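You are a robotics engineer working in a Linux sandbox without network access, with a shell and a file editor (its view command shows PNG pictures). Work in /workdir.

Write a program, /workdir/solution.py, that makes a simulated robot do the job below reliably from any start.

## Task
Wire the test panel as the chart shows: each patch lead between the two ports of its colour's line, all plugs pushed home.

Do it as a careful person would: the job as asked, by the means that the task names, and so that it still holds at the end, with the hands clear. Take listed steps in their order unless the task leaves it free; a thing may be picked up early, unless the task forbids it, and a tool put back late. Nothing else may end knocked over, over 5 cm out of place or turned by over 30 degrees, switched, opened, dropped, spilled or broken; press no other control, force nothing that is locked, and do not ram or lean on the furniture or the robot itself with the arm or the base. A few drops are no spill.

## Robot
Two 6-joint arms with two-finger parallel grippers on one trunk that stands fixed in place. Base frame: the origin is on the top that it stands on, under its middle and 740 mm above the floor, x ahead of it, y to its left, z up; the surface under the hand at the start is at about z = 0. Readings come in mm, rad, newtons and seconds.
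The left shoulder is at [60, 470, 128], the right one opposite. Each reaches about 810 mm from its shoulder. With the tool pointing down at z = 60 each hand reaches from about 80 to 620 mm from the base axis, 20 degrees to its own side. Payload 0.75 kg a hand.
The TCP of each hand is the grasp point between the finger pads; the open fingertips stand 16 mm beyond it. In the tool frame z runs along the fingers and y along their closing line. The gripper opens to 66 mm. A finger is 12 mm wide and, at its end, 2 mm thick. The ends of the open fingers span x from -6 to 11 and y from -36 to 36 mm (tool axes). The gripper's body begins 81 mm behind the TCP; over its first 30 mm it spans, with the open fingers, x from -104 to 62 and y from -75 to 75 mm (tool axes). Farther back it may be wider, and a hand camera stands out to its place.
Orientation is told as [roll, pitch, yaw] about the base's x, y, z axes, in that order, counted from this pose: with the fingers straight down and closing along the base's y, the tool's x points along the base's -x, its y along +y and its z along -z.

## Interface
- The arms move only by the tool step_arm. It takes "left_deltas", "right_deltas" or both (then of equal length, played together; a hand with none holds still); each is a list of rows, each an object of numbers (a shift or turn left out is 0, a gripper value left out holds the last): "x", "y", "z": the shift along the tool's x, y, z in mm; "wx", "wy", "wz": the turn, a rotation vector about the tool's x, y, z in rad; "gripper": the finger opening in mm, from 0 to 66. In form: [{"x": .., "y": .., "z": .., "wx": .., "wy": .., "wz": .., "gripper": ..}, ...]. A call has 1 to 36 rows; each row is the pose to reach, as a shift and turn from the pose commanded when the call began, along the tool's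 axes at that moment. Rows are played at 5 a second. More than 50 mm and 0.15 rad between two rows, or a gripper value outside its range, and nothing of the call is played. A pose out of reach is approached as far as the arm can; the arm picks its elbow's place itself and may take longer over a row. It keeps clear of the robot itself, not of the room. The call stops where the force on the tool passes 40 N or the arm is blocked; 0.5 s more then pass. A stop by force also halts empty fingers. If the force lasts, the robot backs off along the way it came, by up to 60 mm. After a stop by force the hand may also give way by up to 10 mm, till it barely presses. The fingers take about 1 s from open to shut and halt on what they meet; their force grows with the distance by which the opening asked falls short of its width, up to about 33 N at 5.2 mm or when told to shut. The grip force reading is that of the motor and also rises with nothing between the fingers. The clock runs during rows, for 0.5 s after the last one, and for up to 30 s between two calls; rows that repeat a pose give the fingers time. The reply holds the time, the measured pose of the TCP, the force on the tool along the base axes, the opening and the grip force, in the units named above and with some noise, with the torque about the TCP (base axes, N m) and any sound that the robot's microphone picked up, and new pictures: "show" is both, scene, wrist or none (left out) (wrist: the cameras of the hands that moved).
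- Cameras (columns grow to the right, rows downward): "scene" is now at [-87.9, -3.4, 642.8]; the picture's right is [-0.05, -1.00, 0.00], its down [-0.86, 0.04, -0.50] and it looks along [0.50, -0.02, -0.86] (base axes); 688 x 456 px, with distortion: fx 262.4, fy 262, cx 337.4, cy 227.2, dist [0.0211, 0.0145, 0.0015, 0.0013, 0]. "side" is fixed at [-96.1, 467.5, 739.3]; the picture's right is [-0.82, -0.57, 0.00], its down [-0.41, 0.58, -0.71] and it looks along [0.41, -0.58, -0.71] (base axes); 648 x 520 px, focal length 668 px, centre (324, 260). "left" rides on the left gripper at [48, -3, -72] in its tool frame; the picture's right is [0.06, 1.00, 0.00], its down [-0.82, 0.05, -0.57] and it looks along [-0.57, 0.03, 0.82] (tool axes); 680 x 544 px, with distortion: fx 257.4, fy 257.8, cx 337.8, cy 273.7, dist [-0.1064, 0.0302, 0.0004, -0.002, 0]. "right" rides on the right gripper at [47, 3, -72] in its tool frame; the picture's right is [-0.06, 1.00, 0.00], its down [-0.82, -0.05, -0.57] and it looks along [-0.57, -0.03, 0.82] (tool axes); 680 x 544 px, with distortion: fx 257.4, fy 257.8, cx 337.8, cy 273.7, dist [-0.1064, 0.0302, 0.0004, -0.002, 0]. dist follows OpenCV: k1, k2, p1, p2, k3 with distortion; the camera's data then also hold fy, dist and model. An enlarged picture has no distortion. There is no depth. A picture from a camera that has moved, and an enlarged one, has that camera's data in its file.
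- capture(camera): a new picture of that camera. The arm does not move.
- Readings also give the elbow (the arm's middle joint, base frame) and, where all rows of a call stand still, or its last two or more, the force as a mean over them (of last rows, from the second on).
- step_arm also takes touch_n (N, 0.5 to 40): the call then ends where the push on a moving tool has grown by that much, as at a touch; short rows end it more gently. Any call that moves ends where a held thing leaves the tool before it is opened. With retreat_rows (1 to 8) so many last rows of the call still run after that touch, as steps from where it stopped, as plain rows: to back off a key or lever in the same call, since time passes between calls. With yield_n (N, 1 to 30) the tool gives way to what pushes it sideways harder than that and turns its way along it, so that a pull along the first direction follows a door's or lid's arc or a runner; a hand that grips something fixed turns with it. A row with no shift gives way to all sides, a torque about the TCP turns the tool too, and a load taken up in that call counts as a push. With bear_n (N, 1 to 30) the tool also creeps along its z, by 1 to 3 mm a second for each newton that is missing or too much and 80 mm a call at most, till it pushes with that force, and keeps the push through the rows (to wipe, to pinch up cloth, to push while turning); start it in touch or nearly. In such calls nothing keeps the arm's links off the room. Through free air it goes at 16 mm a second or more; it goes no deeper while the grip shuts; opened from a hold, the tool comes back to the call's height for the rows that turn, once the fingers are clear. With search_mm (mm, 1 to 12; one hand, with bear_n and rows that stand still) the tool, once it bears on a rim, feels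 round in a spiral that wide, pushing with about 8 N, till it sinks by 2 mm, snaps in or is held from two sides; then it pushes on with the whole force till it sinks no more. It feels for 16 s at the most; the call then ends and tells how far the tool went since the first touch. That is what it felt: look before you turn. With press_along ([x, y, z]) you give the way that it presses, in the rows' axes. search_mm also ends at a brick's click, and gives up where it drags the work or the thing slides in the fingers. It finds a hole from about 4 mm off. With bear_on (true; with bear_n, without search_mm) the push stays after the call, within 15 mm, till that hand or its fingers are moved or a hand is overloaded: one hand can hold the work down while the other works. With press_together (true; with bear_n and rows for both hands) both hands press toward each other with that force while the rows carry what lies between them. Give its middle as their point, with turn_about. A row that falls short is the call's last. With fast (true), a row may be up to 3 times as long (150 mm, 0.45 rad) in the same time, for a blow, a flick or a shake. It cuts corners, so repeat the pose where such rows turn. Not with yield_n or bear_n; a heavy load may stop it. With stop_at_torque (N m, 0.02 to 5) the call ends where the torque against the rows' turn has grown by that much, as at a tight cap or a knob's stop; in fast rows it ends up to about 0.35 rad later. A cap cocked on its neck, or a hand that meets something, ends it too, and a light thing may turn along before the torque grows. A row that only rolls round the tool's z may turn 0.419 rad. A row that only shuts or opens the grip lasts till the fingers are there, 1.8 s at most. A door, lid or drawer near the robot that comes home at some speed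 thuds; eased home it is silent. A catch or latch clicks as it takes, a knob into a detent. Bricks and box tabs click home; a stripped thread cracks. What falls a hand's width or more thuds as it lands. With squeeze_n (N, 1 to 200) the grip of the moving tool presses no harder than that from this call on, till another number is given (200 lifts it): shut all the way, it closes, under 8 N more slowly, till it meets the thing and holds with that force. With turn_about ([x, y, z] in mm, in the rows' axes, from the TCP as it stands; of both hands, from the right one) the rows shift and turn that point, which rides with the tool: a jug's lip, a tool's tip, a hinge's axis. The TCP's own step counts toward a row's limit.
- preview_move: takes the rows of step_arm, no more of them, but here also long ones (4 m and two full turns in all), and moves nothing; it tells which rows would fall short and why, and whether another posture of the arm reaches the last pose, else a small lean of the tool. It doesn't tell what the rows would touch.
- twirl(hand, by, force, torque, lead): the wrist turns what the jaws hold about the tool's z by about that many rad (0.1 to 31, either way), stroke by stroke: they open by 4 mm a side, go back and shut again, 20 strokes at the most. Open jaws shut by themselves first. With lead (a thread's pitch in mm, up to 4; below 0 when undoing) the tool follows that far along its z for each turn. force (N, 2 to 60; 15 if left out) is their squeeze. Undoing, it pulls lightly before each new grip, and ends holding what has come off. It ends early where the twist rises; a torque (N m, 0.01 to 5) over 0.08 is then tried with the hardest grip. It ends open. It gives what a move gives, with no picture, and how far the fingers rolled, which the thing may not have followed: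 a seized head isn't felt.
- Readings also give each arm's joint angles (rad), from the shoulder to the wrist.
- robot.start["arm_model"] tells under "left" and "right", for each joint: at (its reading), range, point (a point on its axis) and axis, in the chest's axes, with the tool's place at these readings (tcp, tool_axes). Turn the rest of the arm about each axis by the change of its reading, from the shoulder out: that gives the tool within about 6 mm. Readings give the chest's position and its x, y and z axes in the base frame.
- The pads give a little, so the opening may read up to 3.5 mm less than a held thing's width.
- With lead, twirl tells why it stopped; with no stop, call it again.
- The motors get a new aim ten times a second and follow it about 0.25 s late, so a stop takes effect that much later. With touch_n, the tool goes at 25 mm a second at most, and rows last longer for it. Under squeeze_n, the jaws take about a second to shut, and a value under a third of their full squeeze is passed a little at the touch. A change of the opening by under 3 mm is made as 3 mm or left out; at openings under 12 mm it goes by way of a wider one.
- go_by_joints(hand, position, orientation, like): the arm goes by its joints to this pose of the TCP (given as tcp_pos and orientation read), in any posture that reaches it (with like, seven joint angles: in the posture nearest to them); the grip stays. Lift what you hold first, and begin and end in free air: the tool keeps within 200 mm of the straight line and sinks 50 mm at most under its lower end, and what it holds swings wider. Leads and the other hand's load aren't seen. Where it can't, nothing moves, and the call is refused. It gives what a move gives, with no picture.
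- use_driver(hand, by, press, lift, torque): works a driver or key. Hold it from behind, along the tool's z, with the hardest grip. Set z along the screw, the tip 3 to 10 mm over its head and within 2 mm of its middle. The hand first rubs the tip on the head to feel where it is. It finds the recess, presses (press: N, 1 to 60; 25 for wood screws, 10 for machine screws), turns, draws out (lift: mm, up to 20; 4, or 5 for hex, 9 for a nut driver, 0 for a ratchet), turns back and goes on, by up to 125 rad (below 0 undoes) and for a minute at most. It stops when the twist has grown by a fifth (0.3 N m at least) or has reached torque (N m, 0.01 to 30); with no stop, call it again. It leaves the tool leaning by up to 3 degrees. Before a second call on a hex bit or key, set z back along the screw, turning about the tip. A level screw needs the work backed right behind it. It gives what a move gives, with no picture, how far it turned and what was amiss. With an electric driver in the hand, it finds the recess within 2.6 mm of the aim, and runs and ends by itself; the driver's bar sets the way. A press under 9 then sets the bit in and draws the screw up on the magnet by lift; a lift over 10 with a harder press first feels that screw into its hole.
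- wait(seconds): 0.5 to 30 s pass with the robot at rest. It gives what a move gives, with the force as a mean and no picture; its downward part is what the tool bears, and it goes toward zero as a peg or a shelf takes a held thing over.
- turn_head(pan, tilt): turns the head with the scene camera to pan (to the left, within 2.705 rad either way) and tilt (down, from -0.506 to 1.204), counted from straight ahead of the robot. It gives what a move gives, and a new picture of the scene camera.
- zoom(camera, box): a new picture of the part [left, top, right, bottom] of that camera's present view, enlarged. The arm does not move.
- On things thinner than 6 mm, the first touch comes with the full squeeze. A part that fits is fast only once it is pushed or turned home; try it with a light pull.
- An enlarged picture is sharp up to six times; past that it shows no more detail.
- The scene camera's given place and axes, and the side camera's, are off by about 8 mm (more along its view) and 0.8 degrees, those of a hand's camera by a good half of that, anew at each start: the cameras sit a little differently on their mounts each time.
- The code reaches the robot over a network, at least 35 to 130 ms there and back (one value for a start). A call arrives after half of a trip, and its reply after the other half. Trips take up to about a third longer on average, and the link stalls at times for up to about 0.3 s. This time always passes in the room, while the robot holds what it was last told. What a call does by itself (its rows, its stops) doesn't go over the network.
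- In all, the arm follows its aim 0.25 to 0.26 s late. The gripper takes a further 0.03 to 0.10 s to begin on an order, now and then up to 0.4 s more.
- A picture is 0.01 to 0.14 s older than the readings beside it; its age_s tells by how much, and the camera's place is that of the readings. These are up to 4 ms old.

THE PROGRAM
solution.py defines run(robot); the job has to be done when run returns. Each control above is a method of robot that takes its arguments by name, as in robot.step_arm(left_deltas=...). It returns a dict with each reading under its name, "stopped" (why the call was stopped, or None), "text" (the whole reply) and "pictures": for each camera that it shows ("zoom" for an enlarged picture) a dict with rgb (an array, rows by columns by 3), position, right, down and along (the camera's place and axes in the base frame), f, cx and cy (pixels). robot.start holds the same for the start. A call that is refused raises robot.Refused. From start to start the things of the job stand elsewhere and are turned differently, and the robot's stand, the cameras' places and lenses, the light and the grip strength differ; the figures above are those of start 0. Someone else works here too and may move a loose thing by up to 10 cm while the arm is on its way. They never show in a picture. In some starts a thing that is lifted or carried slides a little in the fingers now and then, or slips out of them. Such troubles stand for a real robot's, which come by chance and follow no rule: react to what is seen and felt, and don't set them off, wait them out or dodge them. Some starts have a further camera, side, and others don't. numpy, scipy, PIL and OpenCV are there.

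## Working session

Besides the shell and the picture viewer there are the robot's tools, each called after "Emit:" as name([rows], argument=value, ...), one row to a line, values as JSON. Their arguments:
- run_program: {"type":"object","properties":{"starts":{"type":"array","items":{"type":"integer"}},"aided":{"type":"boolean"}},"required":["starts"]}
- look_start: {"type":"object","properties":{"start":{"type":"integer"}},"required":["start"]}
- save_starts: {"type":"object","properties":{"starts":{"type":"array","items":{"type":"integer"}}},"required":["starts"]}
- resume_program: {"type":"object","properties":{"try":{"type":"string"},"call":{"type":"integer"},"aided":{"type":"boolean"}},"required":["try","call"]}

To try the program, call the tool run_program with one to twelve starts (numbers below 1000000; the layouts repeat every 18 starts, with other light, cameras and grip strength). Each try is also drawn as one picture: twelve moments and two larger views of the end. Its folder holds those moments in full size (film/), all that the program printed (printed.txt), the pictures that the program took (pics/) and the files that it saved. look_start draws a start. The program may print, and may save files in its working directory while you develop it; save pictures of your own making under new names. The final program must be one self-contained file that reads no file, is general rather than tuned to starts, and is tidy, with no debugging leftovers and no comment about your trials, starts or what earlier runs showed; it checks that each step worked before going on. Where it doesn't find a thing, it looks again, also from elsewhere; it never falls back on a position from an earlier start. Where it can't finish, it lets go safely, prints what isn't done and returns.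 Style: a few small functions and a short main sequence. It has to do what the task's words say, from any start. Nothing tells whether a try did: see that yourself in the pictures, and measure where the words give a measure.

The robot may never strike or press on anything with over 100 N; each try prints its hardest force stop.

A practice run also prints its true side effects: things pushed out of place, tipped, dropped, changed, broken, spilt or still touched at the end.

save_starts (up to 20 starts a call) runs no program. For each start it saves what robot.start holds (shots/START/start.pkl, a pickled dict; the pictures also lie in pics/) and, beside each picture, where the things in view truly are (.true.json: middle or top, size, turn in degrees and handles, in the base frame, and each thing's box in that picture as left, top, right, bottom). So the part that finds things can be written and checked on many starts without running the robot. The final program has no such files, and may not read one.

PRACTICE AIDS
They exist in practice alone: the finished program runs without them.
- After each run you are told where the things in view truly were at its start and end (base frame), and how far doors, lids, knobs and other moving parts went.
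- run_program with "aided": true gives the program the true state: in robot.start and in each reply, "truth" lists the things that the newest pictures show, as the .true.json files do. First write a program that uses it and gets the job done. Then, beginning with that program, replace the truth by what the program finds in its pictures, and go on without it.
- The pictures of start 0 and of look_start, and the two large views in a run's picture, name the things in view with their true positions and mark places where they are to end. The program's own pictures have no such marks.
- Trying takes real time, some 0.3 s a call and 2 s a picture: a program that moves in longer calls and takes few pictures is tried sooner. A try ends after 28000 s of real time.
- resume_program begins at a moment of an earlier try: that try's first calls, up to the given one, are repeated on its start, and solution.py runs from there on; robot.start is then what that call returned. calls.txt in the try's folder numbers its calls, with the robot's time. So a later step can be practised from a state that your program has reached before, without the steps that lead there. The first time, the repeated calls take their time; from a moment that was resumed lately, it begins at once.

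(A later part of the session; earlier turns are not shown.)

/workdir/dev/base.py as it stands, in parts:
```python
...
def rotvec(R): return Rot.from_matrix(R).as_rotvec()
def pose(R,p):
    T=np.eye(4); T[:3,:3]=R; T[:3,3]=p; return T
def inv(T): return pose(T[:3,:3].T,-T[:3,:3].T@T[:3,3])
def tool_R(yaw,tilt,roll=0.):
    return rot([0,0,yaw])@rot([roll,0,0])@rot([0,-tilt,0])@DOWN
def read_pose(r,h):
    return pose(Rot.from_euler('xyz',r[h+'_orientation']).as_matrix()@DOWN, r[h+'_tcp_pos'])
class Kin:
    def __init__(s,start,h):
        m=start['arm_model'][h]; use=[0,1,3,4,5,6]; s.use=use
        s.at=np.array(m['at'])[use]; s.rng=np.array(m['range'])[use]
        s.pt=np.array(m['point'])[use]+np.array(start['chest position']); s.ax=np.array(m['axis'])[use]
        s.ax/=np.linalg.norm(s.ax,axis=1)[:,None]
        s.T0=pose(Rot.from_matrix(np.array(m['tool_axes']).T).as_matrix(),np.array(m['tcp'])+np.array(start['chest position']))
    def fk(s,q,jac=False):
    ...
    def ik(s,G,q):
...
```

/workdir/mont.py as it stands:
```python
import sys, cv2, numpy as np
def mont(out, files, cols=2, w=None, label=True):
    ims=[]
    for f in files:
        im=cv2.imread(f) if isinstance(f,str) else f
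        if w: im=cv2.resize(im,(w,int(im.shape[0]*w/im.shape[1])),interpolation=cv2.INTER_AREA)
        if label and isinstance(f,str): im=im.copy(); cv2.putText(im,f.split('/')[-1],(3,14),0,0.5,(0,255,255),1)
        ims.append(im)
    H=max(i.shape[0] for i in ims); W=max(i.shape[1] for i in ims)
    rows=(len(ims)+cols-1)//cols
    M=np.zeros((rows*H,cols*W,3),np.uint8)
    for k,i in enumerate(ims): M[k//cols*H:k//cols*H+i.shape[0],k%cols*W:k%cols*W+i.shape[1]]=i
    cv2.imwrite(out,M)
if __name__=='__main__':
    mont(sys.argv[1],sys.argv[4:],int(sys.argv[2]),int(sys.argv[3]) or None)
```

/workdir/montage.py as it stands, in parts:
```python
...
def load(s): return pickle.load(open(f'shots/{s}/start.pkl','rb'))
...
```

View /workdir/view/a.png

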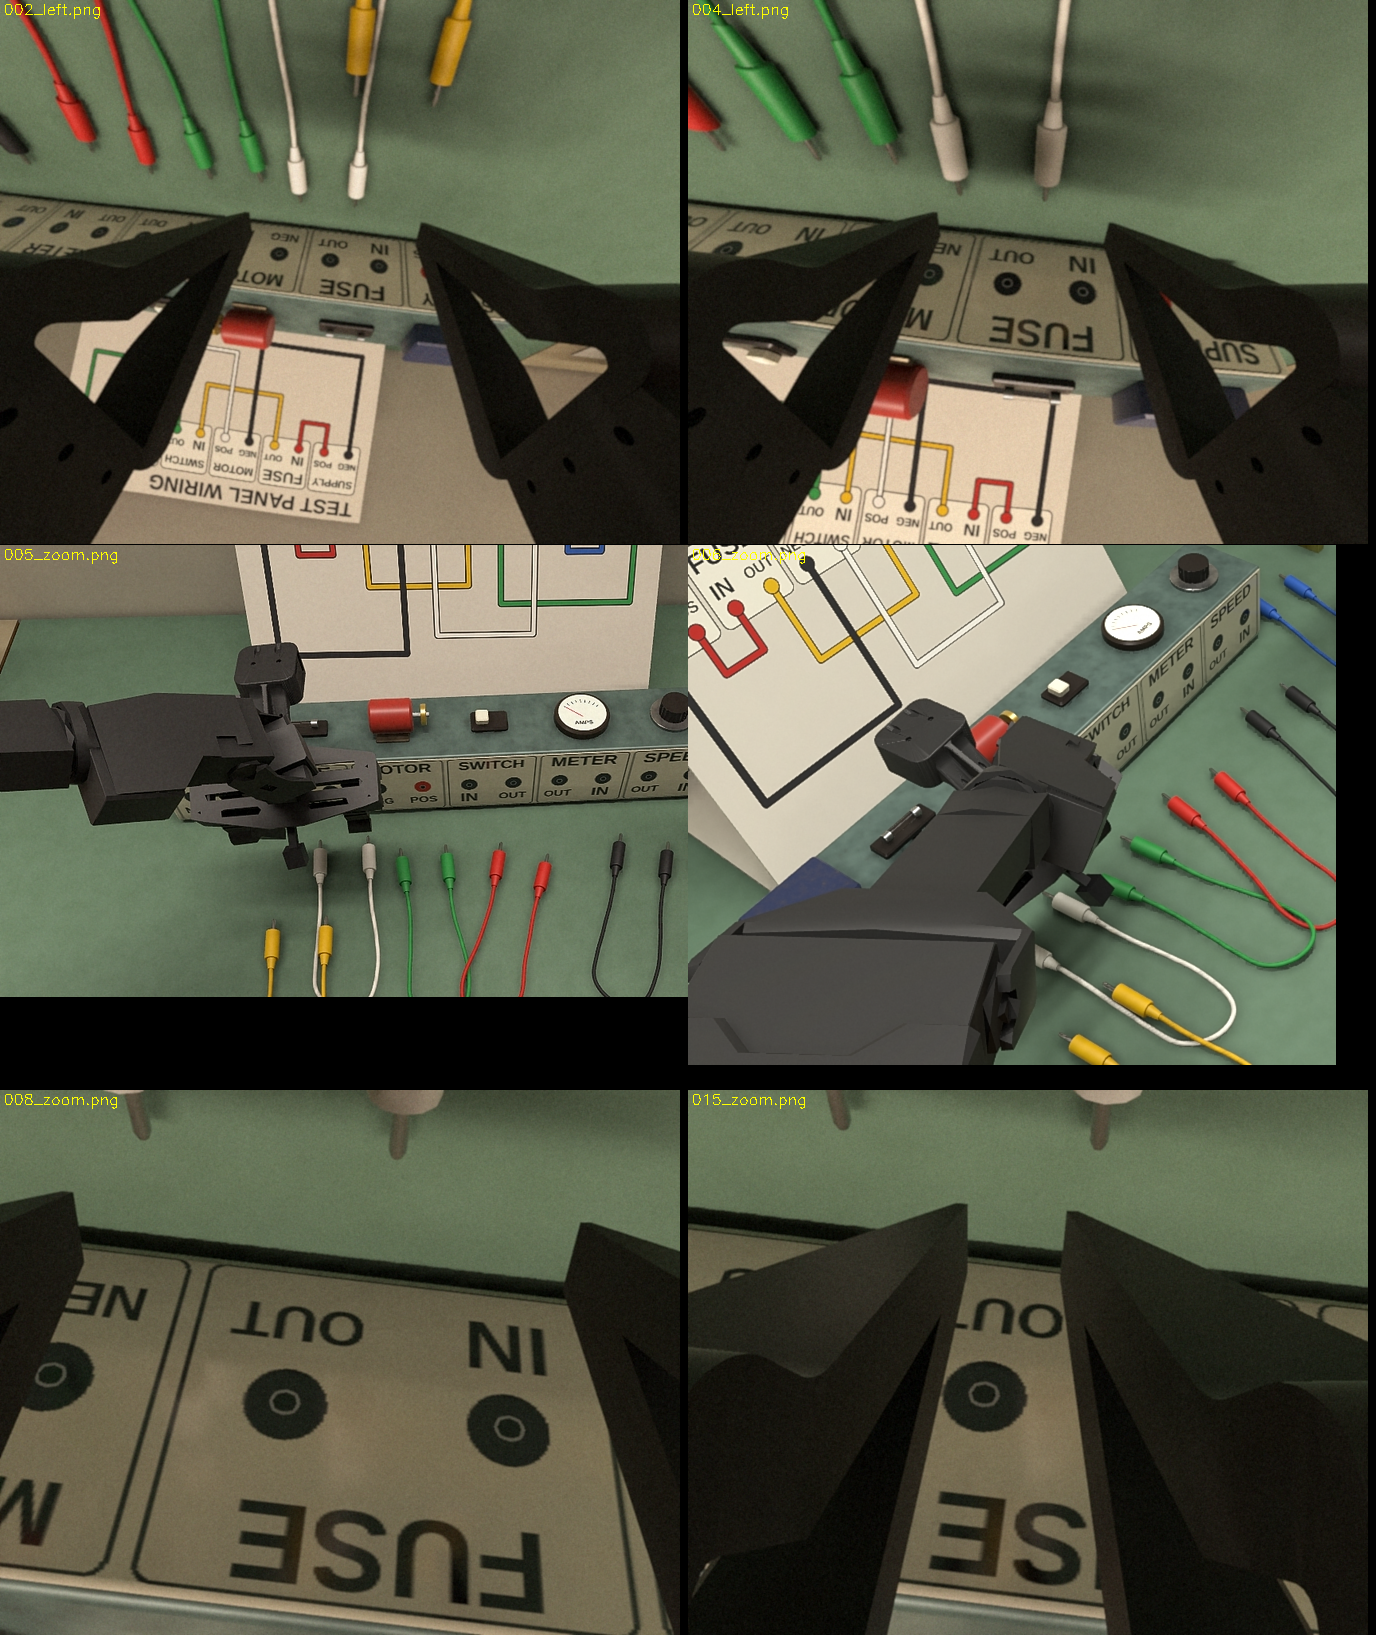

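```bash
cd /workdir; cat >> dev/base.py <<'E'
E
cat > dev/util.py <<'E'
import json, numpy as np, cv2
def loadpic(f):
    d=json.load(open(f.replace('.png','.json'))); d['rgb']=cv2.imread(f)[:,:,::-1].copy()
    for k in ('position','right','down','along'): d[k]=np.array(d[k])
    return d
E
python3 - <<'E'
import sys; sys.path.insert(0,'dev')
from base import *; from util import *
from scipy import ndimage as ni
from scipy.optimize import least_squares
np.set_printoptions(precision=1,suppress=True,linewidth=200)
P='runs/002_start0/pics/'
def ray(p,uv): 
    d=p['along']+p['right']*(uv[0]-p['cx'])/p['f']+p['down']*(uv[1]-p['cy'])/p['f']; return d/np.linalg.norm(d)
def cen(p,uv,r=22):
    u,v=uv; w=p['rgb'][v-r:v+r+1,u-r:u+r+1,1].astype(float)
    m=ni.binary_fill_holes(w<(np.percentile(w,10)+np.percentile(w,80))/2); l,n=ni.label(m); c=ni.center_of_mass(l==l[r,r]); 
    return np.array([u-r+c[1],v-r+c[0]]), np.ptp(np.nonzero(l==l[r,r])[1])+1
a,b,c,d=[loadpic(P+f'{i:03d}_zoom.png') for i in (4,5,9,10)]
S={0:(a,(93,308)),1:(a,(181,307)),2:(a,(273,306)),3:(a,(361,305)),4:(a,(453,304)),5:(a,(540,303)),6:(a,(630,302)),7:(b,(127,301)),8:(b,(217,300)),9:(b,(303,299)),10:(b,(394,298)),11:(b,(479,297))}
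D={2:(d,(37,217)),3:(d,(121,138)),4:(c,(169,434)),5:(c,(224,380)),6:(c,(280,327)),7:(c,(330,280)),8:(c,(379,232)),9:(c,(424,190)),10:(c,(468,147)),11:(c,(509,108))}
def tri(obs):
    A=np.zeros((3,3));B=np.zeros(3)
    for p,uv in obs:
        r=ray(p,uv);M=np.eye(3)-np.outer(r,r);A+=M;B+=M@p['position']
    return np.linalg.solve(A,B)
last=None
for i in D:
    X=tri([(S[i][0],cen(*S[i])[0]),(D[i][0],cen(*D[i],r=26)[0])]); print(i,X,None if last is None else np.linalg.norm(X-last)); last=X
for i in S:
    p=S[i][0]; uv,w=cen(*S[i]); r=ray(p,uv); t=(35-p['position'][2])/r[2]; print(i,p['position']+t*r, w*t*(r@p['along'])/p['f'])
print('white pin tip', tri([(a,(333,400)),(d,(175,264))]), tri([(a,(427,395)),(d,(254,175))]))
print('corner bottom/top', tri([(b,(514,338)),(c,(532,146))]), tri([(b,(551,244)),(c,(531,38))]))
E
```

```text
2 [390.2 182.5  46.6] None
3 [391.8 137.6  45.8] 44.918002741586584
4 [393.5  90.1  45.1] 47.5369084443079
5 [394.8  45.1  44.6] 45.0365036599233
6 [396.3  -2.5  44. ] 47.57582949974995
7 [397.7 -47.6  43.6] 45.14344927584232
8 [399.1 -95.3  43.1] 47.68535358812689
9 [ 400.3 -140.3   42.8] 45.04916085190954
10 [ 401.6 -187.9   42.4] 47.64464314008479
11 [ 402.8 -233.    42.2] 45.13906886152383
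0 [402.9 281.4  35. ] 17.973971248487665
1 [403.5 235.1  35. ] 17.454238459167176
2 [404.2 186.3  35. ] 17.464664305851525
3 [404.9 140.2  35. ] 17.474585784837164
4 [405.7  91.6  35. ] 17.485100751917603
5 [406.3  45.7  35. ] 16.96405897105977
6 [407.   -2.8  35. ] 16.973704465105733
7 [407.8 -48.6  35. ] 16.984267179049148
8 [408.5 -97.   35. ] 16.994336699938835
9 [ 409.1 -142.6   35. ] 17.002676150434034
10 [ 409.8 -190.7   35. ] 17.012618404004048
11 [ 410.6 -236.3   35. ] 17.55501847752365
white pin tip [356.8 152.7  10. ] [360.4 104.    9.9]
corner bottom/top [ 409.8 -265.4  -10.9] [ 406.5 -261.8   78.9]
```

```bash
cd /workdir; python3 -c "import matplotlib; print(matplotlib.__version__)"; python3 - <<'E'
import sys; sys.path.insert(0,'dev')
from base import *
L=pickle.load(open('runs/003_start0/log.pkl','rb'))
st=pickle.load(open('shots/0/start.pkl','rb')); K=Kin(st,'left')
np.set_printoptions(precision=1,suppress=True,linewidth=200)
Q=[];QC=[];TAU=[]
for tag,r,G in L[2:]:
    T=read_pose(r,'left'); q0=np.array(r['left_joint angles'])[K.use]
    q,_=K.ik(T,q0); qc,_=K.ik(G,q0); Q.append(q);QC.append(qc)
    _,J=K.fk(q,True); TAU.append(J.T@np.r_[np.array(r['left_wrist_force'])/1000,r['left_ft_torque']])
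Q=np.array(Q);QC=np.array(QC);TAU=np.array(TAU)
im=np.full((900,1400,3),255,np.uint8)
for j in range(6):
    ox,oy=(j%2)*700+10,(j//2)*300+150
    m=QC[:,j].mean()
    cv2.line(im,(ox,oy),(ox+680,oy),(200,200,200),1)
    for A,c in ((QC[:,j]-m,(255,0,0)),(Q[:,j]-m,(0,0,255)),(QC[:,j]-Q[:,j],(0,150,0))):
        pts=np.c_[ox+np.arange(len(A))*6.6,oy-A*3500].astype(np.int32); cv2.polylines(im,[pts],False,c,1,cv2.LINE_AA)
    cv2.putText(im,f'j{j+1}',(ox,oy-120),0,.7,(0,0,0),1)
    print(j,np.polyfit(Q[:,j]-QC[:,j],TAU[:,j],1)*[1,100],np.corrcoef(Q[:,j]-QC[:,j],TAU[:,j])[0,1],np.percentile(QC[:,j]-Q[:,j],[3,97])*1000)
cv2.imwrite('view/a.png',im)
E
```

```text
0 [35.8 -2.9] 0.26710135625061643 [-5.7  3.1]
1 [ 8.8 13.4] 0.17837342226157868 [-24.   11.3]
2 [160.9  12. ] 0.8835608343099631 [-11.6  10.9]
3 [-17.1  -7.5] -0.24889239846784822 [1.4 8.3]
4 [-27.2  -0.2] -0.17340905670024417 [-8.4  5.4]
5 [-0.1  0.3] -0.008200109507377784 [-11.5  -0.8]Traceback (most recent call last):
  File "<string>", line 1, in <module>
    import matplotlib; print(matplotlib.__version__)
    ^^^^^^^^^^^^^^^^^
ModuleNotFoundError: No module named 'matplotlib'
```

View /workdir/view/a.png

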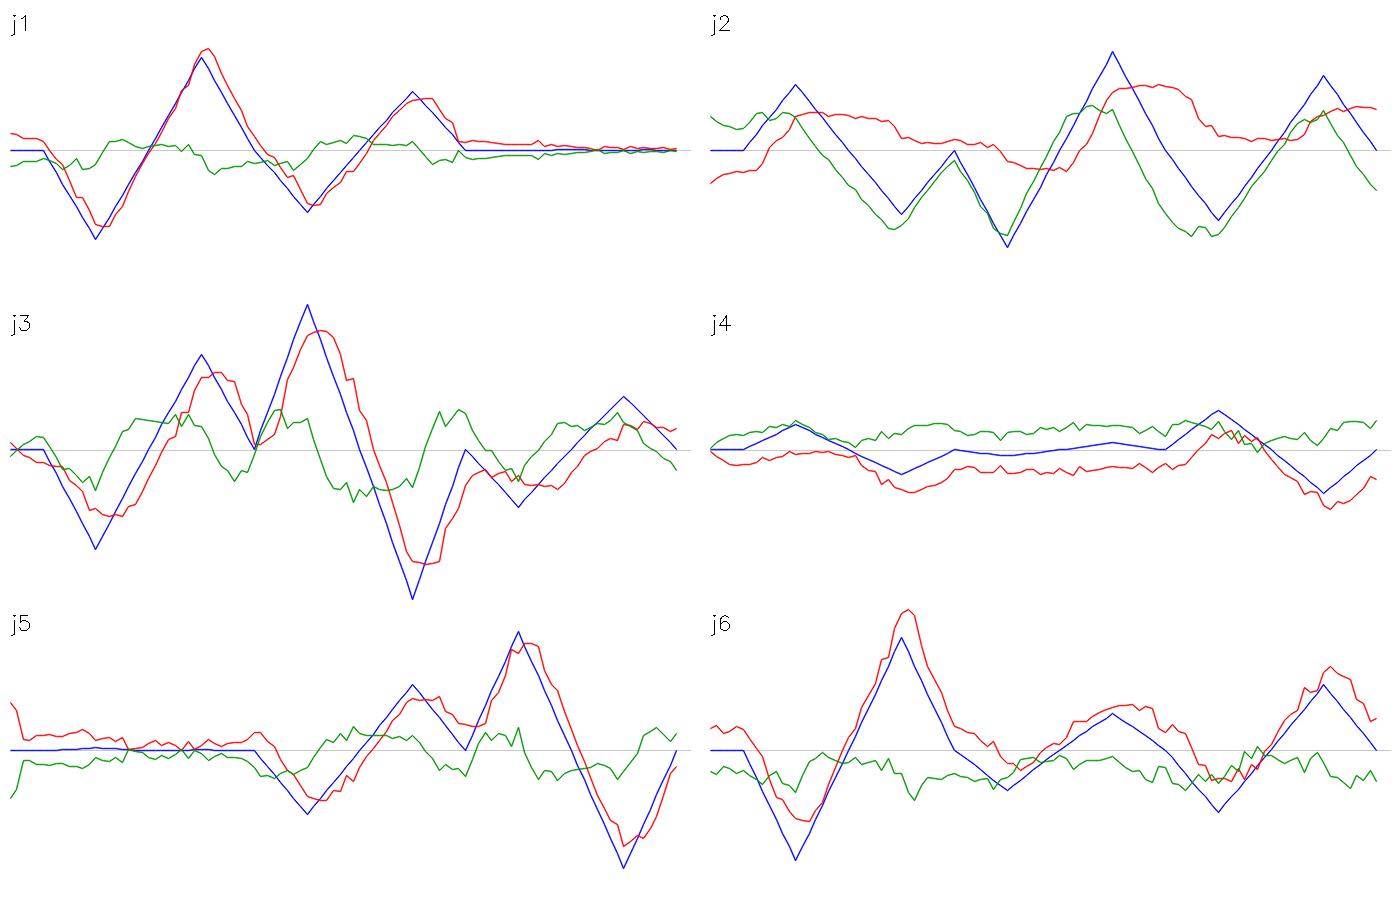

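```bash
cd /workdir; cat > dev/hand.py <<'E'
np.set_printoptions(precision=1,suppress=True,linewidth=200)
LOG=[]
def rec(tag,r,extra=None):
    LOG.append((tag,{k:v for k,v in r.items() if k!='pictures'},extra))
class Hand:
    def __init__(s,robot,h):
        s.robot=robot; s.h=h; s.r=robot.start; s.cmd=read_pose(s.r,h)
        s.K=Kin(robot.start if 'arm_model' in robot.start else pickle.load(open('/workdir/shots/0/start.pkl','rb')),h)
        s.lag=np.array([[-4,-20,-10,-3,-5,-4],[4,12,10,3,5,4]])/1000
    @property
    def T(s): return read_pose(s.r,s.h)
    def ik(s,T): return s.K.ik(T,np.array(s.r[s.h+'_joint angles'])[s.K.use])[0]
    def go(s,G,grip=None,speed=25,hold=0,tag='',**kw):
        D=inv(s.cmd)@G; v=D[:3,3]; w=rotvec(D[:3,:3])
        n=int(max(1,np.ceil(np.linalg.norm(v)/speed),np.ceil(np.linalg.norm(w)/0.1)))
        rows=[dict(zip(('x','y','z','wx','wy','wz'),map(float,np.r_[v,w]*min(i,n)/n))) for i in range(1,n+1+hold)]
        if grip is not None:
            for r in rows: r['gripper']=grip
        s.r=s.robot.step_arm(**{s.h+'_deltas':rows},**kw); s.cmd=G.copy(); rec(tag,s.r,(s.h,G.copy()))
        if s.r['stopped']: print('STOP',s.r['stopped'])
        return s.r
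    def aim(s,G,**kw):
        q=s.ik(s.T); qd=s.ik(G); qc=s.ik(s.cmd); dq=qd-q
        up=(dq>0).astype(int); act=np.abs(dq)>0.001
        qc=np.where(act,qd+s.lag[up,range(6)],qc)
        s.go(s.K.fk(qc),**{'hold':2,**kw})
        q1=s.ik(s.T); lag=qc-q1
        for j in range(6):
            if act[j]:
                moved=(q1[j]-q[j])*np.sign(dq[j])>0.002
                if moved: s.lag[up[j],j]+=0.7*(lag[j]-s.lag[up[j],j])
                else: s.lag[up[j],j]+=0.5*np.clip(qd[j]-q1[j],-0.004,0.004)
        return s.T[:3,3]-G[:3,3]
    def settle(s,G,tol=0.7,n=5,**kw):
        for i in range(n):
            e=s.aim(G,**kw); print('   aim',i,e,s.lag[0]*1000,s.lag[1]*1000)
            if np.linalg.norm(e)<tol: break
def plugs(r,c): return [(t['centre'],t['yaw'],t['tilt']) for t in r.get('truth',[]) if t['name']==c+' panel plug']
E
cat > dev/e2.py <<'E'
def run(robot):
    L=Hand(robot,'left'); R=Hand(robot,'right')
    robot.turn_head(pan=0,tilt=0.95)
    R.go(pose(tool_R(0,0),[300,-330,250]))
    t=np.radians(20); yaw=np.radians(4); Rt=tool_R(yaw,t)
    ax=np.array([np.cos(yaw),np.sin(yaw),0]); c=np.array([329,102,6.5])
    G=pose(Rt,c-10*Rt[:,2])
    L.settle(pose(Rt,G[:3,3]+[0,0,50]),grip=34)
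    robot.capture(camera='left')
    L.settle(pose(Rt,G[:3,3]+[0,0,15]))
    robot.capture(camera='left')
    for dz in (8,5,2,-1,-4):
        e=L.aim(pose(Rt,G[:3,3]+[0,0,dz]),tag='down'); print(dz,e,L.r['left_wrist_force'],L.T[2,3])
    robot.zoom(camera='left',box=[226,150,452,330])
    r=L.go(L.cmd,grip=0,hold=3,show='wrist'); print(r['left_grip_width'],r['left_finger_force'],plugs(r,'white'))
    r=L.go(pose(Rt,G[:3,3]+[0,0,45]),hold=2,show='both'); print(r['left_grip_width'],L.T[:3,3],plugs(r,'white'))
    robot.zoom(camera='left',box=[263,170,413,290])
    Rt=tool_R(np.radians(1.5),t)
    for d in (70,50,36):
        L.settle(pose(Rt,np.array([400-d,45,40])-10*Rt[:,2]))
        r=L.go(L.cmd,show='both'); print(L.T[:3,3],plugs(r,'white'))
        robot.zoom(camera='left',box=[263,170,413,290])
    robot.zoom(camera='side',box=[150,250,300,370])
    pickle.dump(LOG,open('log.pkl','wb'))
E
cat dev/base.py dev/hand.py dev/e2.py > solution.py
```

```text
(no output)
```

Emit:
run_program(starts=[0], aided=true)

```text
start 0: the program ran to its end; ended at 46 s after 42 calls; force stops 0; side effects: green patch a is still touched; white patch b is still touched; picture: runs/004_start0/film.png
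truly, at the start (base frame, mm): red patch lead middle [216.0, -22.0, 4.0]; red panel plug middle [316.0, -25.0, 6.0], turned -101.0 degrees; red panel plug middle [301.0, -69.0, 7.0], turned -106.0 degrees; yellow patch lead middle [141.0, 160.0, 3.0]; yellow panel plug middle [237.0, 188.0, 7.0], turned -88.0 degrees; yellow panel plug middle [239.0, 139.0, 7.0], turned -89.0 degrees; green patch lead middle [218.0, 36.0, 4.0]; green panel plug middle [313.0, 68.0, 6.0], turned -83.0 degrees; green panel plug middle [315.0, 24.0, 7.0], turned -86.0 degrees; blue patch lead middle [314.0, -284.0, 3.0]; blue panel plug middle [413.0, -282.0, 7.0], turned -103.0 degrees; blue panel plug middle [402.0, -329.0, 7.0], turned -103.0 degrees; white patch lead middle [231.0, 120.0, 3.0]; white panel plug middle [326.0, 150.0, 7.0], turned -87.0 degrees; white panel plug middle [329.0, 102.0, 7.0], turned -86.0 degrees; black patch lead middle [223.0, -145.0, 3.0]
truly, at the end (base frame, mm): red patch lead middle [216.0, -22.0, 4.0]; red panel plug middle [317.0, -25.0, 7.0], turned -102.0 degrees; red panel plug middle [301.0, -69.0, 6.0], turned -106.0 degrees; yellow patch lead middle [142.0, 155.0, 3.0]; yellow panel plug middle [237.0, 188.0, 7.0], turned -88.0 degrees; yellow panel plug middle [241.0, 121.0, 7.0], turned -91.0 degrees; green patch lead middle [242.0, 19.0, 10.0]; green panel plug middle [346.0, 20.0, 36.0], turned -78.0 degrees; green panel plug middle [317.0, 23.0, 7.0], turned -74.0 degrees; blue patch lead middle [314.0, -284.0, 3.0]; blue panel plug middle [413.0, -282.0, 7.0], turned -103.0 degrees; blue panel plug middle [402.0, -329.0, 7.0], turned -103.0 degrees; white patch lead middle [252.0, 84.0, 11.0]; white panel plug middle [326.0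, 151.0, 7.0], turned -86.0 degrees; white panel plug middle [361.0, 35.0, 36.0], turned -87.0 degrees; black patch lead middle [223.0, -145.0, 3.0]
3.8  6.5  0.2  9.1  5.3 -1.3]
   aim 3 [-1.1  1.1 -1.5] [ -1.  -23.2 -11.6   3.8   2.3  -2.9] [ 4.4  6.5  0.2  5.3  5.3 -1.3]
   aim 4 [0.1 0.  0.4] [ -1.  -23.2 -11.1   3.5   2.3  -2.9] [ 4.4  6.5  0.2  5.3  5.3 -1.3]
   aim 0 [ 0.4 -0.5  2.7] [ -1.  -23.2 -11.1   4.3  -0.6  -2.9] [ 4.4  9.5  2.   5.3  5.3 -2.6]
   aim 1 [ 0.  -0.2 -0.5] [ -1.  -23.2 -11.1   4.3  -1.8  -3.9] [ 4.4  7.9  2.7  7.   5.3 -2.6]
8 [ 0.8 -1.2  3.2] [-0.8, -1.6, 3.8] 27.1
5 [ 1.3 -2.3  5.5] [-1.3, 1.5, 10.4] 26.4
2 [ 2.3 -3.7  8.6] [-2.1, 1.1, 13.9] 26.5
-1 [ 3.1 -5.3 11.6] [-1.9, 1.8, 19.6] 26.5
-4 [ 3.6 -7.4 14.1] [-1.5, -0.1, 22.6] 26.0
11.4 32.6 [([326.0, 150.0, 7.0], -87.0, 90), ([330.0, 87.0, 6.0], -85.0, 90)]
11.4 [325.8 106.4  46. ] [([326.0, 150.0, 7.0], -87.0, 90), ([328.0, 98.0, 31.0], -84.0, 90)]
   aim 0 [-2.1 -1.8 -7.3] [ -3.8 -23.2  -7.4   6.3  -1.4  -4. ] [ 1.8  6.1 19.5  9.8  6.8 -7.4]
   aim 1 [-2.2  3.3 -9.1] [ -4.8 -33.8  -7.4   5.9  -1.4  -4. ] [ 1.8  6.1 16.1  9.8  2.5 -7.4]
   aim 2 [ 1.5 -1.   0.2] [ -3.3 -37.9   0.3   5.9  -3.4  -4. ] [ 1.8  6.1 16.1  9.8  2.5 -5.4]
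   aim 3 [0.  2.  0.6] [ -3.3 -34.8   0.3   5.1  -4.9  -4. ] [ 2.8  6.1 12.6  9.8  2.5 -3.4]
   aim 4 [-1.2  1.4 -1.1] [ -3.3 -34.8  -1.7   5.1  -5.6  -4. ] [ 2.1  6.8 12.6  9.8  2.5 -0.3]
[325.4  46.1  48.3] [([326.0, 151.0, 7.0], -86.0, 90), ([328.0, 37.0, 34.0], -87.0, 90)]
   aim 0 [-1.6  1.3 -0.9] [ -4.8 -34.8  -6.5   5.1  -5.6  -6.6] [ 2.1  8.3 12.6 10.7  2.2 -0.3]
   aim 1 [-1.1  0.4 -0.6] [ -5.7 -34.8  -7.1   5.1  -5.6  -7.9] [ 2.1  7.9 12.6 11.   2.2 -0.3]
   aim 2 [-0.2 -1.3 -0.3] [ -6.7 -34.8  -7.1   5.1  -7.6  -8.3] [ 2.1  7.9 12.6 11.   2.2 -0.3]
   aim 3 [-1.1  1.   0.3] [ -6.3 -32.3  -7.1   5.1  -8.6  -8.3] [ 2.1  7.9  9.9 11.   2.2 -0.3]
   aim 4 [ 0.  -0.3  0.2] [ -6.3 -32.3  -7.9   3.2  -6.2  -8.3] [ 2.1  8.8  9.9 11.   2.2 -0.1]
[346.8  44.4  49.7] [([326.0, 151.0, 7.0], -86.0, 90), ([350.0, 35.0, 36.0], -87.0, 90)]
   aim 0 [-2.5 -0.9 -0.9] [ -9.2 -32.3  -9.5   3.2  -6.2  -9.2] [ 2.1  8.8  9.9  9.1  2.7 -0.1]
   aim 1 [-2.4 -1.  -0.9] [-11.  -32.3  -5.6   1.2  -6.2  -7. ] [ 2.1  8.8  9.9  9.1  2.7 -0.1]
   aim 2 [-2.6  0.2 -2. ] [-12.6 -32.8  -5.6  -0.9  -6.4  -7. ] [ 2.1  8.8  6.7  9.1  2.7 -0.3]
   aim 3 [-2.6  0.1 -1.1] [-13.8 -32.8  -7.4  -2.9  -6.4  -7. ] [ 2.1  8.8  6.7  9.1  2.7 -0.3]
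   aim 4 [-2.4 -0.1 -0.5] [-14.8 -32.8  -8.8  -4.9  -7.   -8.5] [ 2.1  8.8  6.7  9.1  2.7 -0.3]
[358.2  44.4  49.9] [([326.0, 151.0, 7.0], -86.0, 90), ([361.0, 36.0, 36.0], -87.0, 90)]
```

```bash
cd /workdir; P=runs/004_start0/pics; head -12 runs/004_start0/printed.txt; ls $P/*.png | xargs -n1 basename | tr '\n' ' '; F=($(ls $P/*_left.png | tail -n +2)); Z=($(ls $P/*_zoom.png)); python3 mont.py view/a.png 2 0 ${F[1]} ${F[3]} ${Z[1]} ${F[6]} ${Z[3]} ${Z[4]}
```

```text
   aim 0 [ 0.9  0.2 -4.3] [ -4.  -20.  -10.    3.8   2.3  -4. ] [ 3.8  6.5  6.5  3.   5.  -1.6]
   aim 1 [ 0.3 -0.2 -3. ] [ -4.  -22.   -9.    3.8   2.3  -2.9] [ 3.8  6.5  6.5  7.   5.3 -1.6]
   aim 2 [ 0.5  4.  -3.2] [ -1.  -23.1  -9.    3.8   2.3  -2.9] [ 3.8  6.5  0.2  9.1  5.3 -1.3]
   aim 3 [-1.1  1.1 -1.5] [ -1.  -23.2 -11.6   3.8   2.3  -2.9] [ 4.4  6.5  0.2  5.3  5.3 -1.3]
   aim 4 [0.1 0.  0.4] [ -1.  -23.2 -11.1   3.5   2.3  -2.9] [ 4.4  6.5  0.2  5.3  5.3 -1.3]
   aim 0 [ 0.4 -0.5  2.7] [ -1.  -23.2 -11.1   4.3  -0.6  -2.9] [ 4.4  9.5  2.   5.3  5.3 -2.6]
   aim 1 [ 0.  -0.2 -0.5] [ -1.  -23.2 -11.1   4.3  -1.8  -3.9] [ 4.4  7.9  2.7  7.   5.3 -2.6]
8 [ 0.8 -1.2  3.2] [-0.8, -1.6, 3.8] 27.1
5 [ 1.3 -2.3  5.5] [-1.3, 1.5, 10.4] 26.4
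2 [ 2.3 -3.7  8.6] [-2.1, 1.1, 13.9] 26.5
-1 [ 3.1 -5.3 11.6] [-1.9, 1.8, 19.6] 26.5
-4 [ 3.6 -7.4 14.1] [-1.5, -0.1, 22.6] 26.0
000_left.png 000_right.png 000_scene.png 000_side.png 001_scene.png 009_left.png 013_left.png 020_zoom.png 021_left.png 022_left.png 022_scene.png 023_zoom.png 030_left.png 030_scene.png 031_zoom.png 038_left.png 038_scene.png 039_zoom.png 046_left.png 046_scene.png 047_zoom.png 048_zoom.png 
```

View /workdir/view/a.png

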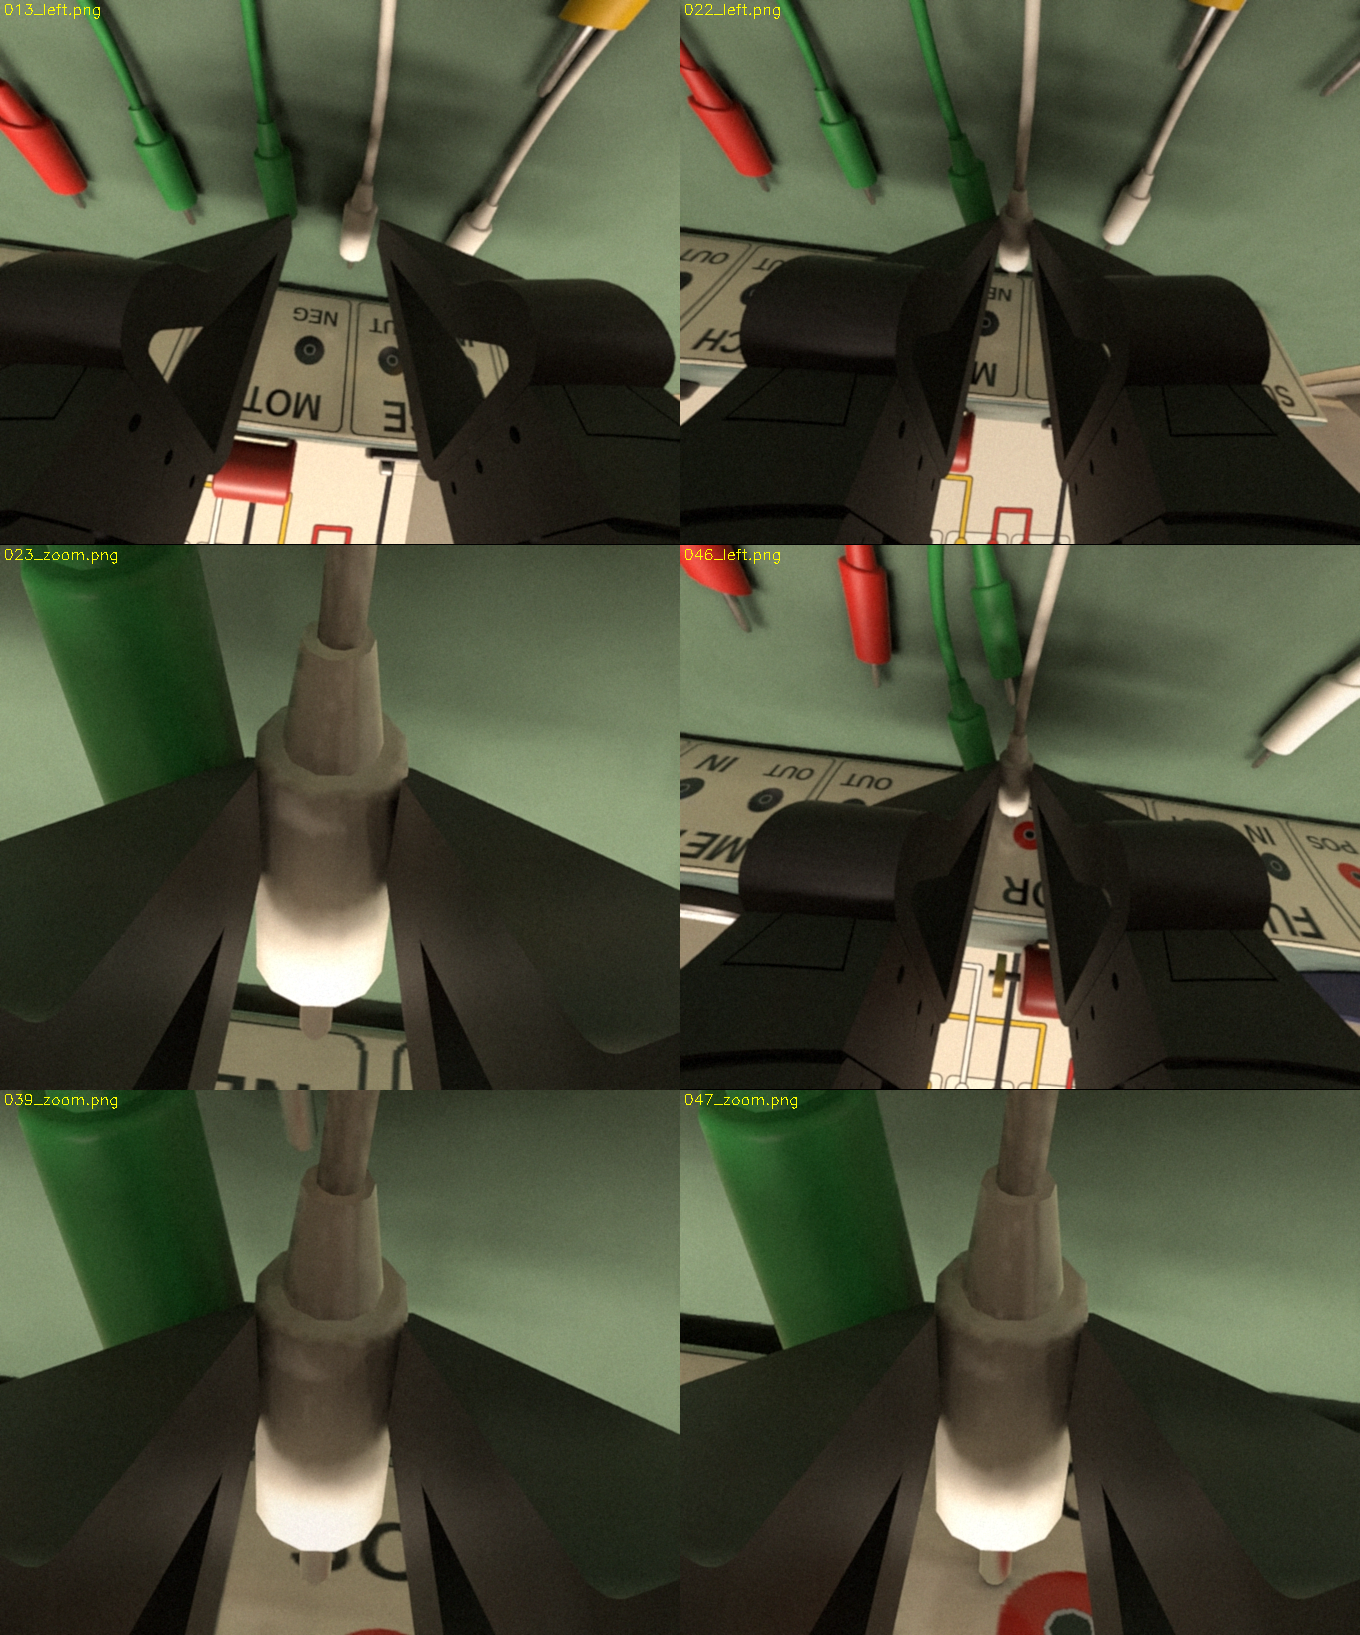

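```bash
cd /workdir; sed -i "s/e=s.aim(G,\*\*kw); print('   aim'.*/e=s.aim(G,**kw)/" dev/hand.py; cat > dev/e3.py <<'E'
def held(L):
    P=plugs(L.r,'white'); return min(P,key=lambda p:np.linalg.norm(np.array(p[0])-L.T[:3,3]))
def run(robot):
    L=Hand(robot,'left'); R=Hand(robot,'right')
    robot.turn_head(pan=0,tilt=0.95)
    R.go(pose(tool_R(0,0),[300,-330,250]))
    t=np.radians(20); yaw=np.radians(3); Rt=tool_R(yaw,t)
    c=np.array([326,150+9,6.5+7])
    G=pose(Rt,c-10*Rt[:,2])
    L.settle(pose(Rt,G[:3,3]+[0,0,40]),grip=30,n=2)
    L.settle(pose(Rt,G[:3,3]+[0,0,14]),n=3)
    robot.capture(camera='left')
    for dz in (8,4,1,-2,-4):
        e=L.aim(pose(Rt,G[:3,3]+[0,0,dz]),tag='down'); print(dz,e,L.r['left_wrist_force'],L.T[2,3])
        if e[2]>2.5 and dz<3: break
    robot.zoom(camera='left',box=[226,150,452,330])
    r=L.go(L.cmd,grip=0,hold=3,show='wrist'); print(r['left_grip_width'],r['left_finger_force'],held(L))
    r=L.go(pose(Rt,G[:3,3]+[0,0,45]),hold=2,show='both'); print(r['left_grip_width'],L.T[:3,3],held(L))
    Rt=tool_R(np.radians(-0.5),t); p=np.array([340.,52,54])
    L.settle(pose(Rt,p),n=2)
    for off in ([0,0],[1.5,0],[0,1.5],[0,-1.5],[3,0],[0,3]):
        for i in range(3):
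            h=held(L); p=L.T[:3,3]+np.array([356,43+off[0],40+off[1]])-h[0]
            L.settle(pose(Rt,p),n=3,tol=0.5)
        print('OFF',off,held(L),L.T[:3,3]); robot.zoom(camera='left',box=[283,215,397,305])
        C=L.cmd.copy()
        for k in range(1,12):
            G=C.copy(); G[0,3]+=3.5*k
            r=L.go(G,hold=1,tag='push'); print(k,L.T[:3,3],held(L),r['left_wrist_force'],[l for l in r['text'].split('\n') if 'sound' in l or 'click' in l])
            if r['left_wrist_force'][0]<-24: break
        robot.zoom(camera='left',box=[283,215,397,305])
        for k2 in range(k-2,-9,-2):
            G=C.copy(); G[0,3]+=3.5*k2
            r=L.go(G,hold=1,tag='pull'); print('  pull',k2,L.T[:3,3],held(L),r['left_wrist_force'])
            if held(L)[0][0]<357: break
    print(r['text'])
    pickle.dump(LOG,open('log.pkl','wb'))
E
cat dev/base.py dev/hand.py dev/e3.py > solution.py
```

```text
(no output)
```

Emit:
run_program(starts=[0], aided=true)

```text
start 0: the program ran to its end; ended at 186 s after 179 calls; force stops 0; side effects: white patch a is still touched; picture: runs/005_start0/film.png
truly, at the start (base frame, mm): red patch lead middle [216.0, -22.0, 4.0]; red panel plug middle [316.0, -25.0, 6.0], turned -101.0 degrees; red panel plug middle [301.0, -69.0, 7.0], turned -106.0 degrees; yellow patch lead middle [141.0, 160.0, 3.0]; yellow panel plug middle [237.0, 188.0, 7.0], turned -88.0 degrees; yellow panel plug middle [239.0, 139.0, 7.0], turned -89.0 degrees; green patch lead middle [218.0, 36.0, 4.0]; green panel plug middle [313.0, 68.0, 6.0], turned -83.0 degrees; green panel plug middle [315.0, 24.0, 7.0], turned -86.0 degrees; blue patch lead middle [314.0, -284.0, 3.0]; blue panel plug middle [413.0, -282.0, 7.0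], turned -103.0 degrees; blue panel plug middle [402.0, -329.0, 7.0], turned -103.0 degrees; white patch lead middle [231.0, 120.0, 3.0]; white panel plug middle [326.0, 150.0, 7.0], turned -87.0 degrees; white panel plug middle [329.0, 102.0, 7.0], turned -86.0 degrees; black patch lead middle [223.0, -145.0, 3.0]
truly, at the end (base frame, mm): red patch lead middle [216.0, -22.0, 4.0]; red panel plug middle [316.0, -25.0, 7.0], turned -101.0 degrees; red panel plug middle [301.0, -69.0, 7.0], turned -106.0 degrees; yellow patch lead middle [176.0, 105.0, 4.0]; yellow panel plug middle [239.0, 187.0, 7.0], turned -59.0 degrees; yellow panel plug middle [284.0, 107.0, 7.0], turned -75.0 degrees; green patch lead middle [220.0, 35.0, 4.0]; green panel plug middle [316.0, 69.0, 7.0], turned -78.0 degrees; green panel plug middle [315.0, 24.0, 7.0], turned -86.0 degrees; blue patch lead middle [314.0, -284.0, 3.0]; blue panel plug middle [413.0, -282.0, 7.0], turned -103.0 degrees; blue panel plug middle [402.0, -329.0, 7.0], turned -103.0 degrees; white patch lead middle [273.0, 75.0, 7.0]; white panel plug middle [352.0, 43.0, 43.0], turned -114.0 degrees; white panel plug middle [344.0, 94.0, 7.0], turned -63.0 degrees; black patch lead middle [223.0, -145.0, 3.0]
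.0], -114.0, 159) [4.0, -6.2, -0.6]
  pull 3 [368.8  53.3  48. ] ([365.0, 44.0, 43.0], -114.0, 159) [4.2, -5.9, -1.2]
  pull 1 [362.7  53.7  47.5] ([359.0, 45.0, 42.0], -114.0, 159) [3.8, -7.3, -0.9]
  pull -1 [354.8  53.4  48.3] ([351.0, 44.0, 43.0], -114.0, 159) [3.8, -6.6, -0.3]
OFF [0, 3] ([355.0, 43.0, 42.0], -114.0, 159) [359.1  52.2  48. ]
1 [359.1  52.   48.2] ([356.0, 43.0, 43.0], -114.0, 159) [0.2, 0.7, -1.8] []
2 [363.   53.5  49.3] ([360.0, 45.0, 44.0], -114.0, 159) [-2.0, 1.2, -1.8] []
3 [366.   53.2  51.6] ([363.0, 44.0, 46.0], -114.0, 159) [-2.0, 3.2, -2.0] []
4 [369.9  51.9  55.2] ([367.0, 43.0, 50.0], -115.0, 159) [-2.9, 3.7, -1.5] []
5 [372.6  51.5  57.6] ([370.0, 42.0, 52.0], -115.0, 159) [-4.1, 4.2, -1.1] []
6 [377.6  51.6  61. ] ([374.0, 43.0, 56.0], -115.0, 160) [-3.4, 5.0, -0.2] []
7 [380.2  51.1  63.5] ([377.0, 42.0, 58.0], -115.0, 160) [-5.8, 6.5, -0.6] []
8 [380.1  48.9  62.9] ([377.0, 40.0, 58.0], -115.0, 159) [-9.3, 8.5, -0.3] []
9 [380.3  47.5  62.8] ([377.0, 39.0, 58.0], -115.0, 159) [-11.9, 9.5, -0.6] []
10 [380.1  45.4  62.2] ([377.0, 37.0, 57.0], -115.0, 159) [-14.5, 8.3, 1.4] []
11 [380.1  44.3  61.7] ([377.0, 36.0, 57.0], -115.0, 159) [-16.5, 9.0, 0.3] []
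  pull 9 [380.1  44.1  61.5] ([377.0, 35.0, 57.0], -115.0, 159) [-8.8, 0.9, 2.7]
  pull 7 [380.3  47.3  57.3] ([377.0, 38.0, 52.0], -115.0, 160) [0.4, -5.0, 1.1]
  pull 5 [376.7  51.5  51. ] ([374.0, 42.0, 46.0], -114.0, 160) [3.9, -5.2, -0.2]
  pull 3 [369.1  52.5  48.9] ([366.0, 43.0, 44.0], -114.0, 160) [3.9, -7.7, -1.9]
  pull 1 [362.2  52.5  49. ] ([359.0, 43.0, 43.0], -114.0, 160) [4.4, -6.9, 0.1]
  pull -1 [355.4  51.7  48. ] ([352.0, 43.0, 43.0], -114.0, 160) [3.6, -7.2, -0.5]
time_s: 186.0
left_tcp_pos: [355.4, 51.7, 48.0]
left_orientation: [-0.002, -0.346, -0.005]
left_wrist_force: [3.6, -7.2, -0.5]
left_ft_torque: [0.06, 0.08, 0.08]
left_grip_width: 11.5
left_finger_force: 32.8
left_joint angles: [1.072, 0.524, 0.0, 1.466, -0.356, 1.007, 1.236]
left_elbow: [157.1, 293.0, 358.1]
right_tcp_pos: [298.9, -331.4, 251.5]
right_orientation: [0.012, 0.0, 0.0]
right_wrist_force: [0.7, 0.9, 0.0]
right_ft_torque: [-0.02, -0.04, -0.02]
right_grip_width: 65.9
right_finger_force: 0.0
right_joint angles: [0.518, -0.276, 0.0, 1.785, 0.01, 1.627, 0.518]
right_elbow: [39.0, -482.0, 433.1]
left joints allow a turn about the tool's z of: [4.189, -1.745]
chest position: [0.0, -0.1, 127.9]
chest axes: [[1.0, 0.0, 0.0], [0.0, 1.0, 0.0], [0.0, 0.0, 1.0]]
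head pan, tilt: [0.0, 0.949]
```

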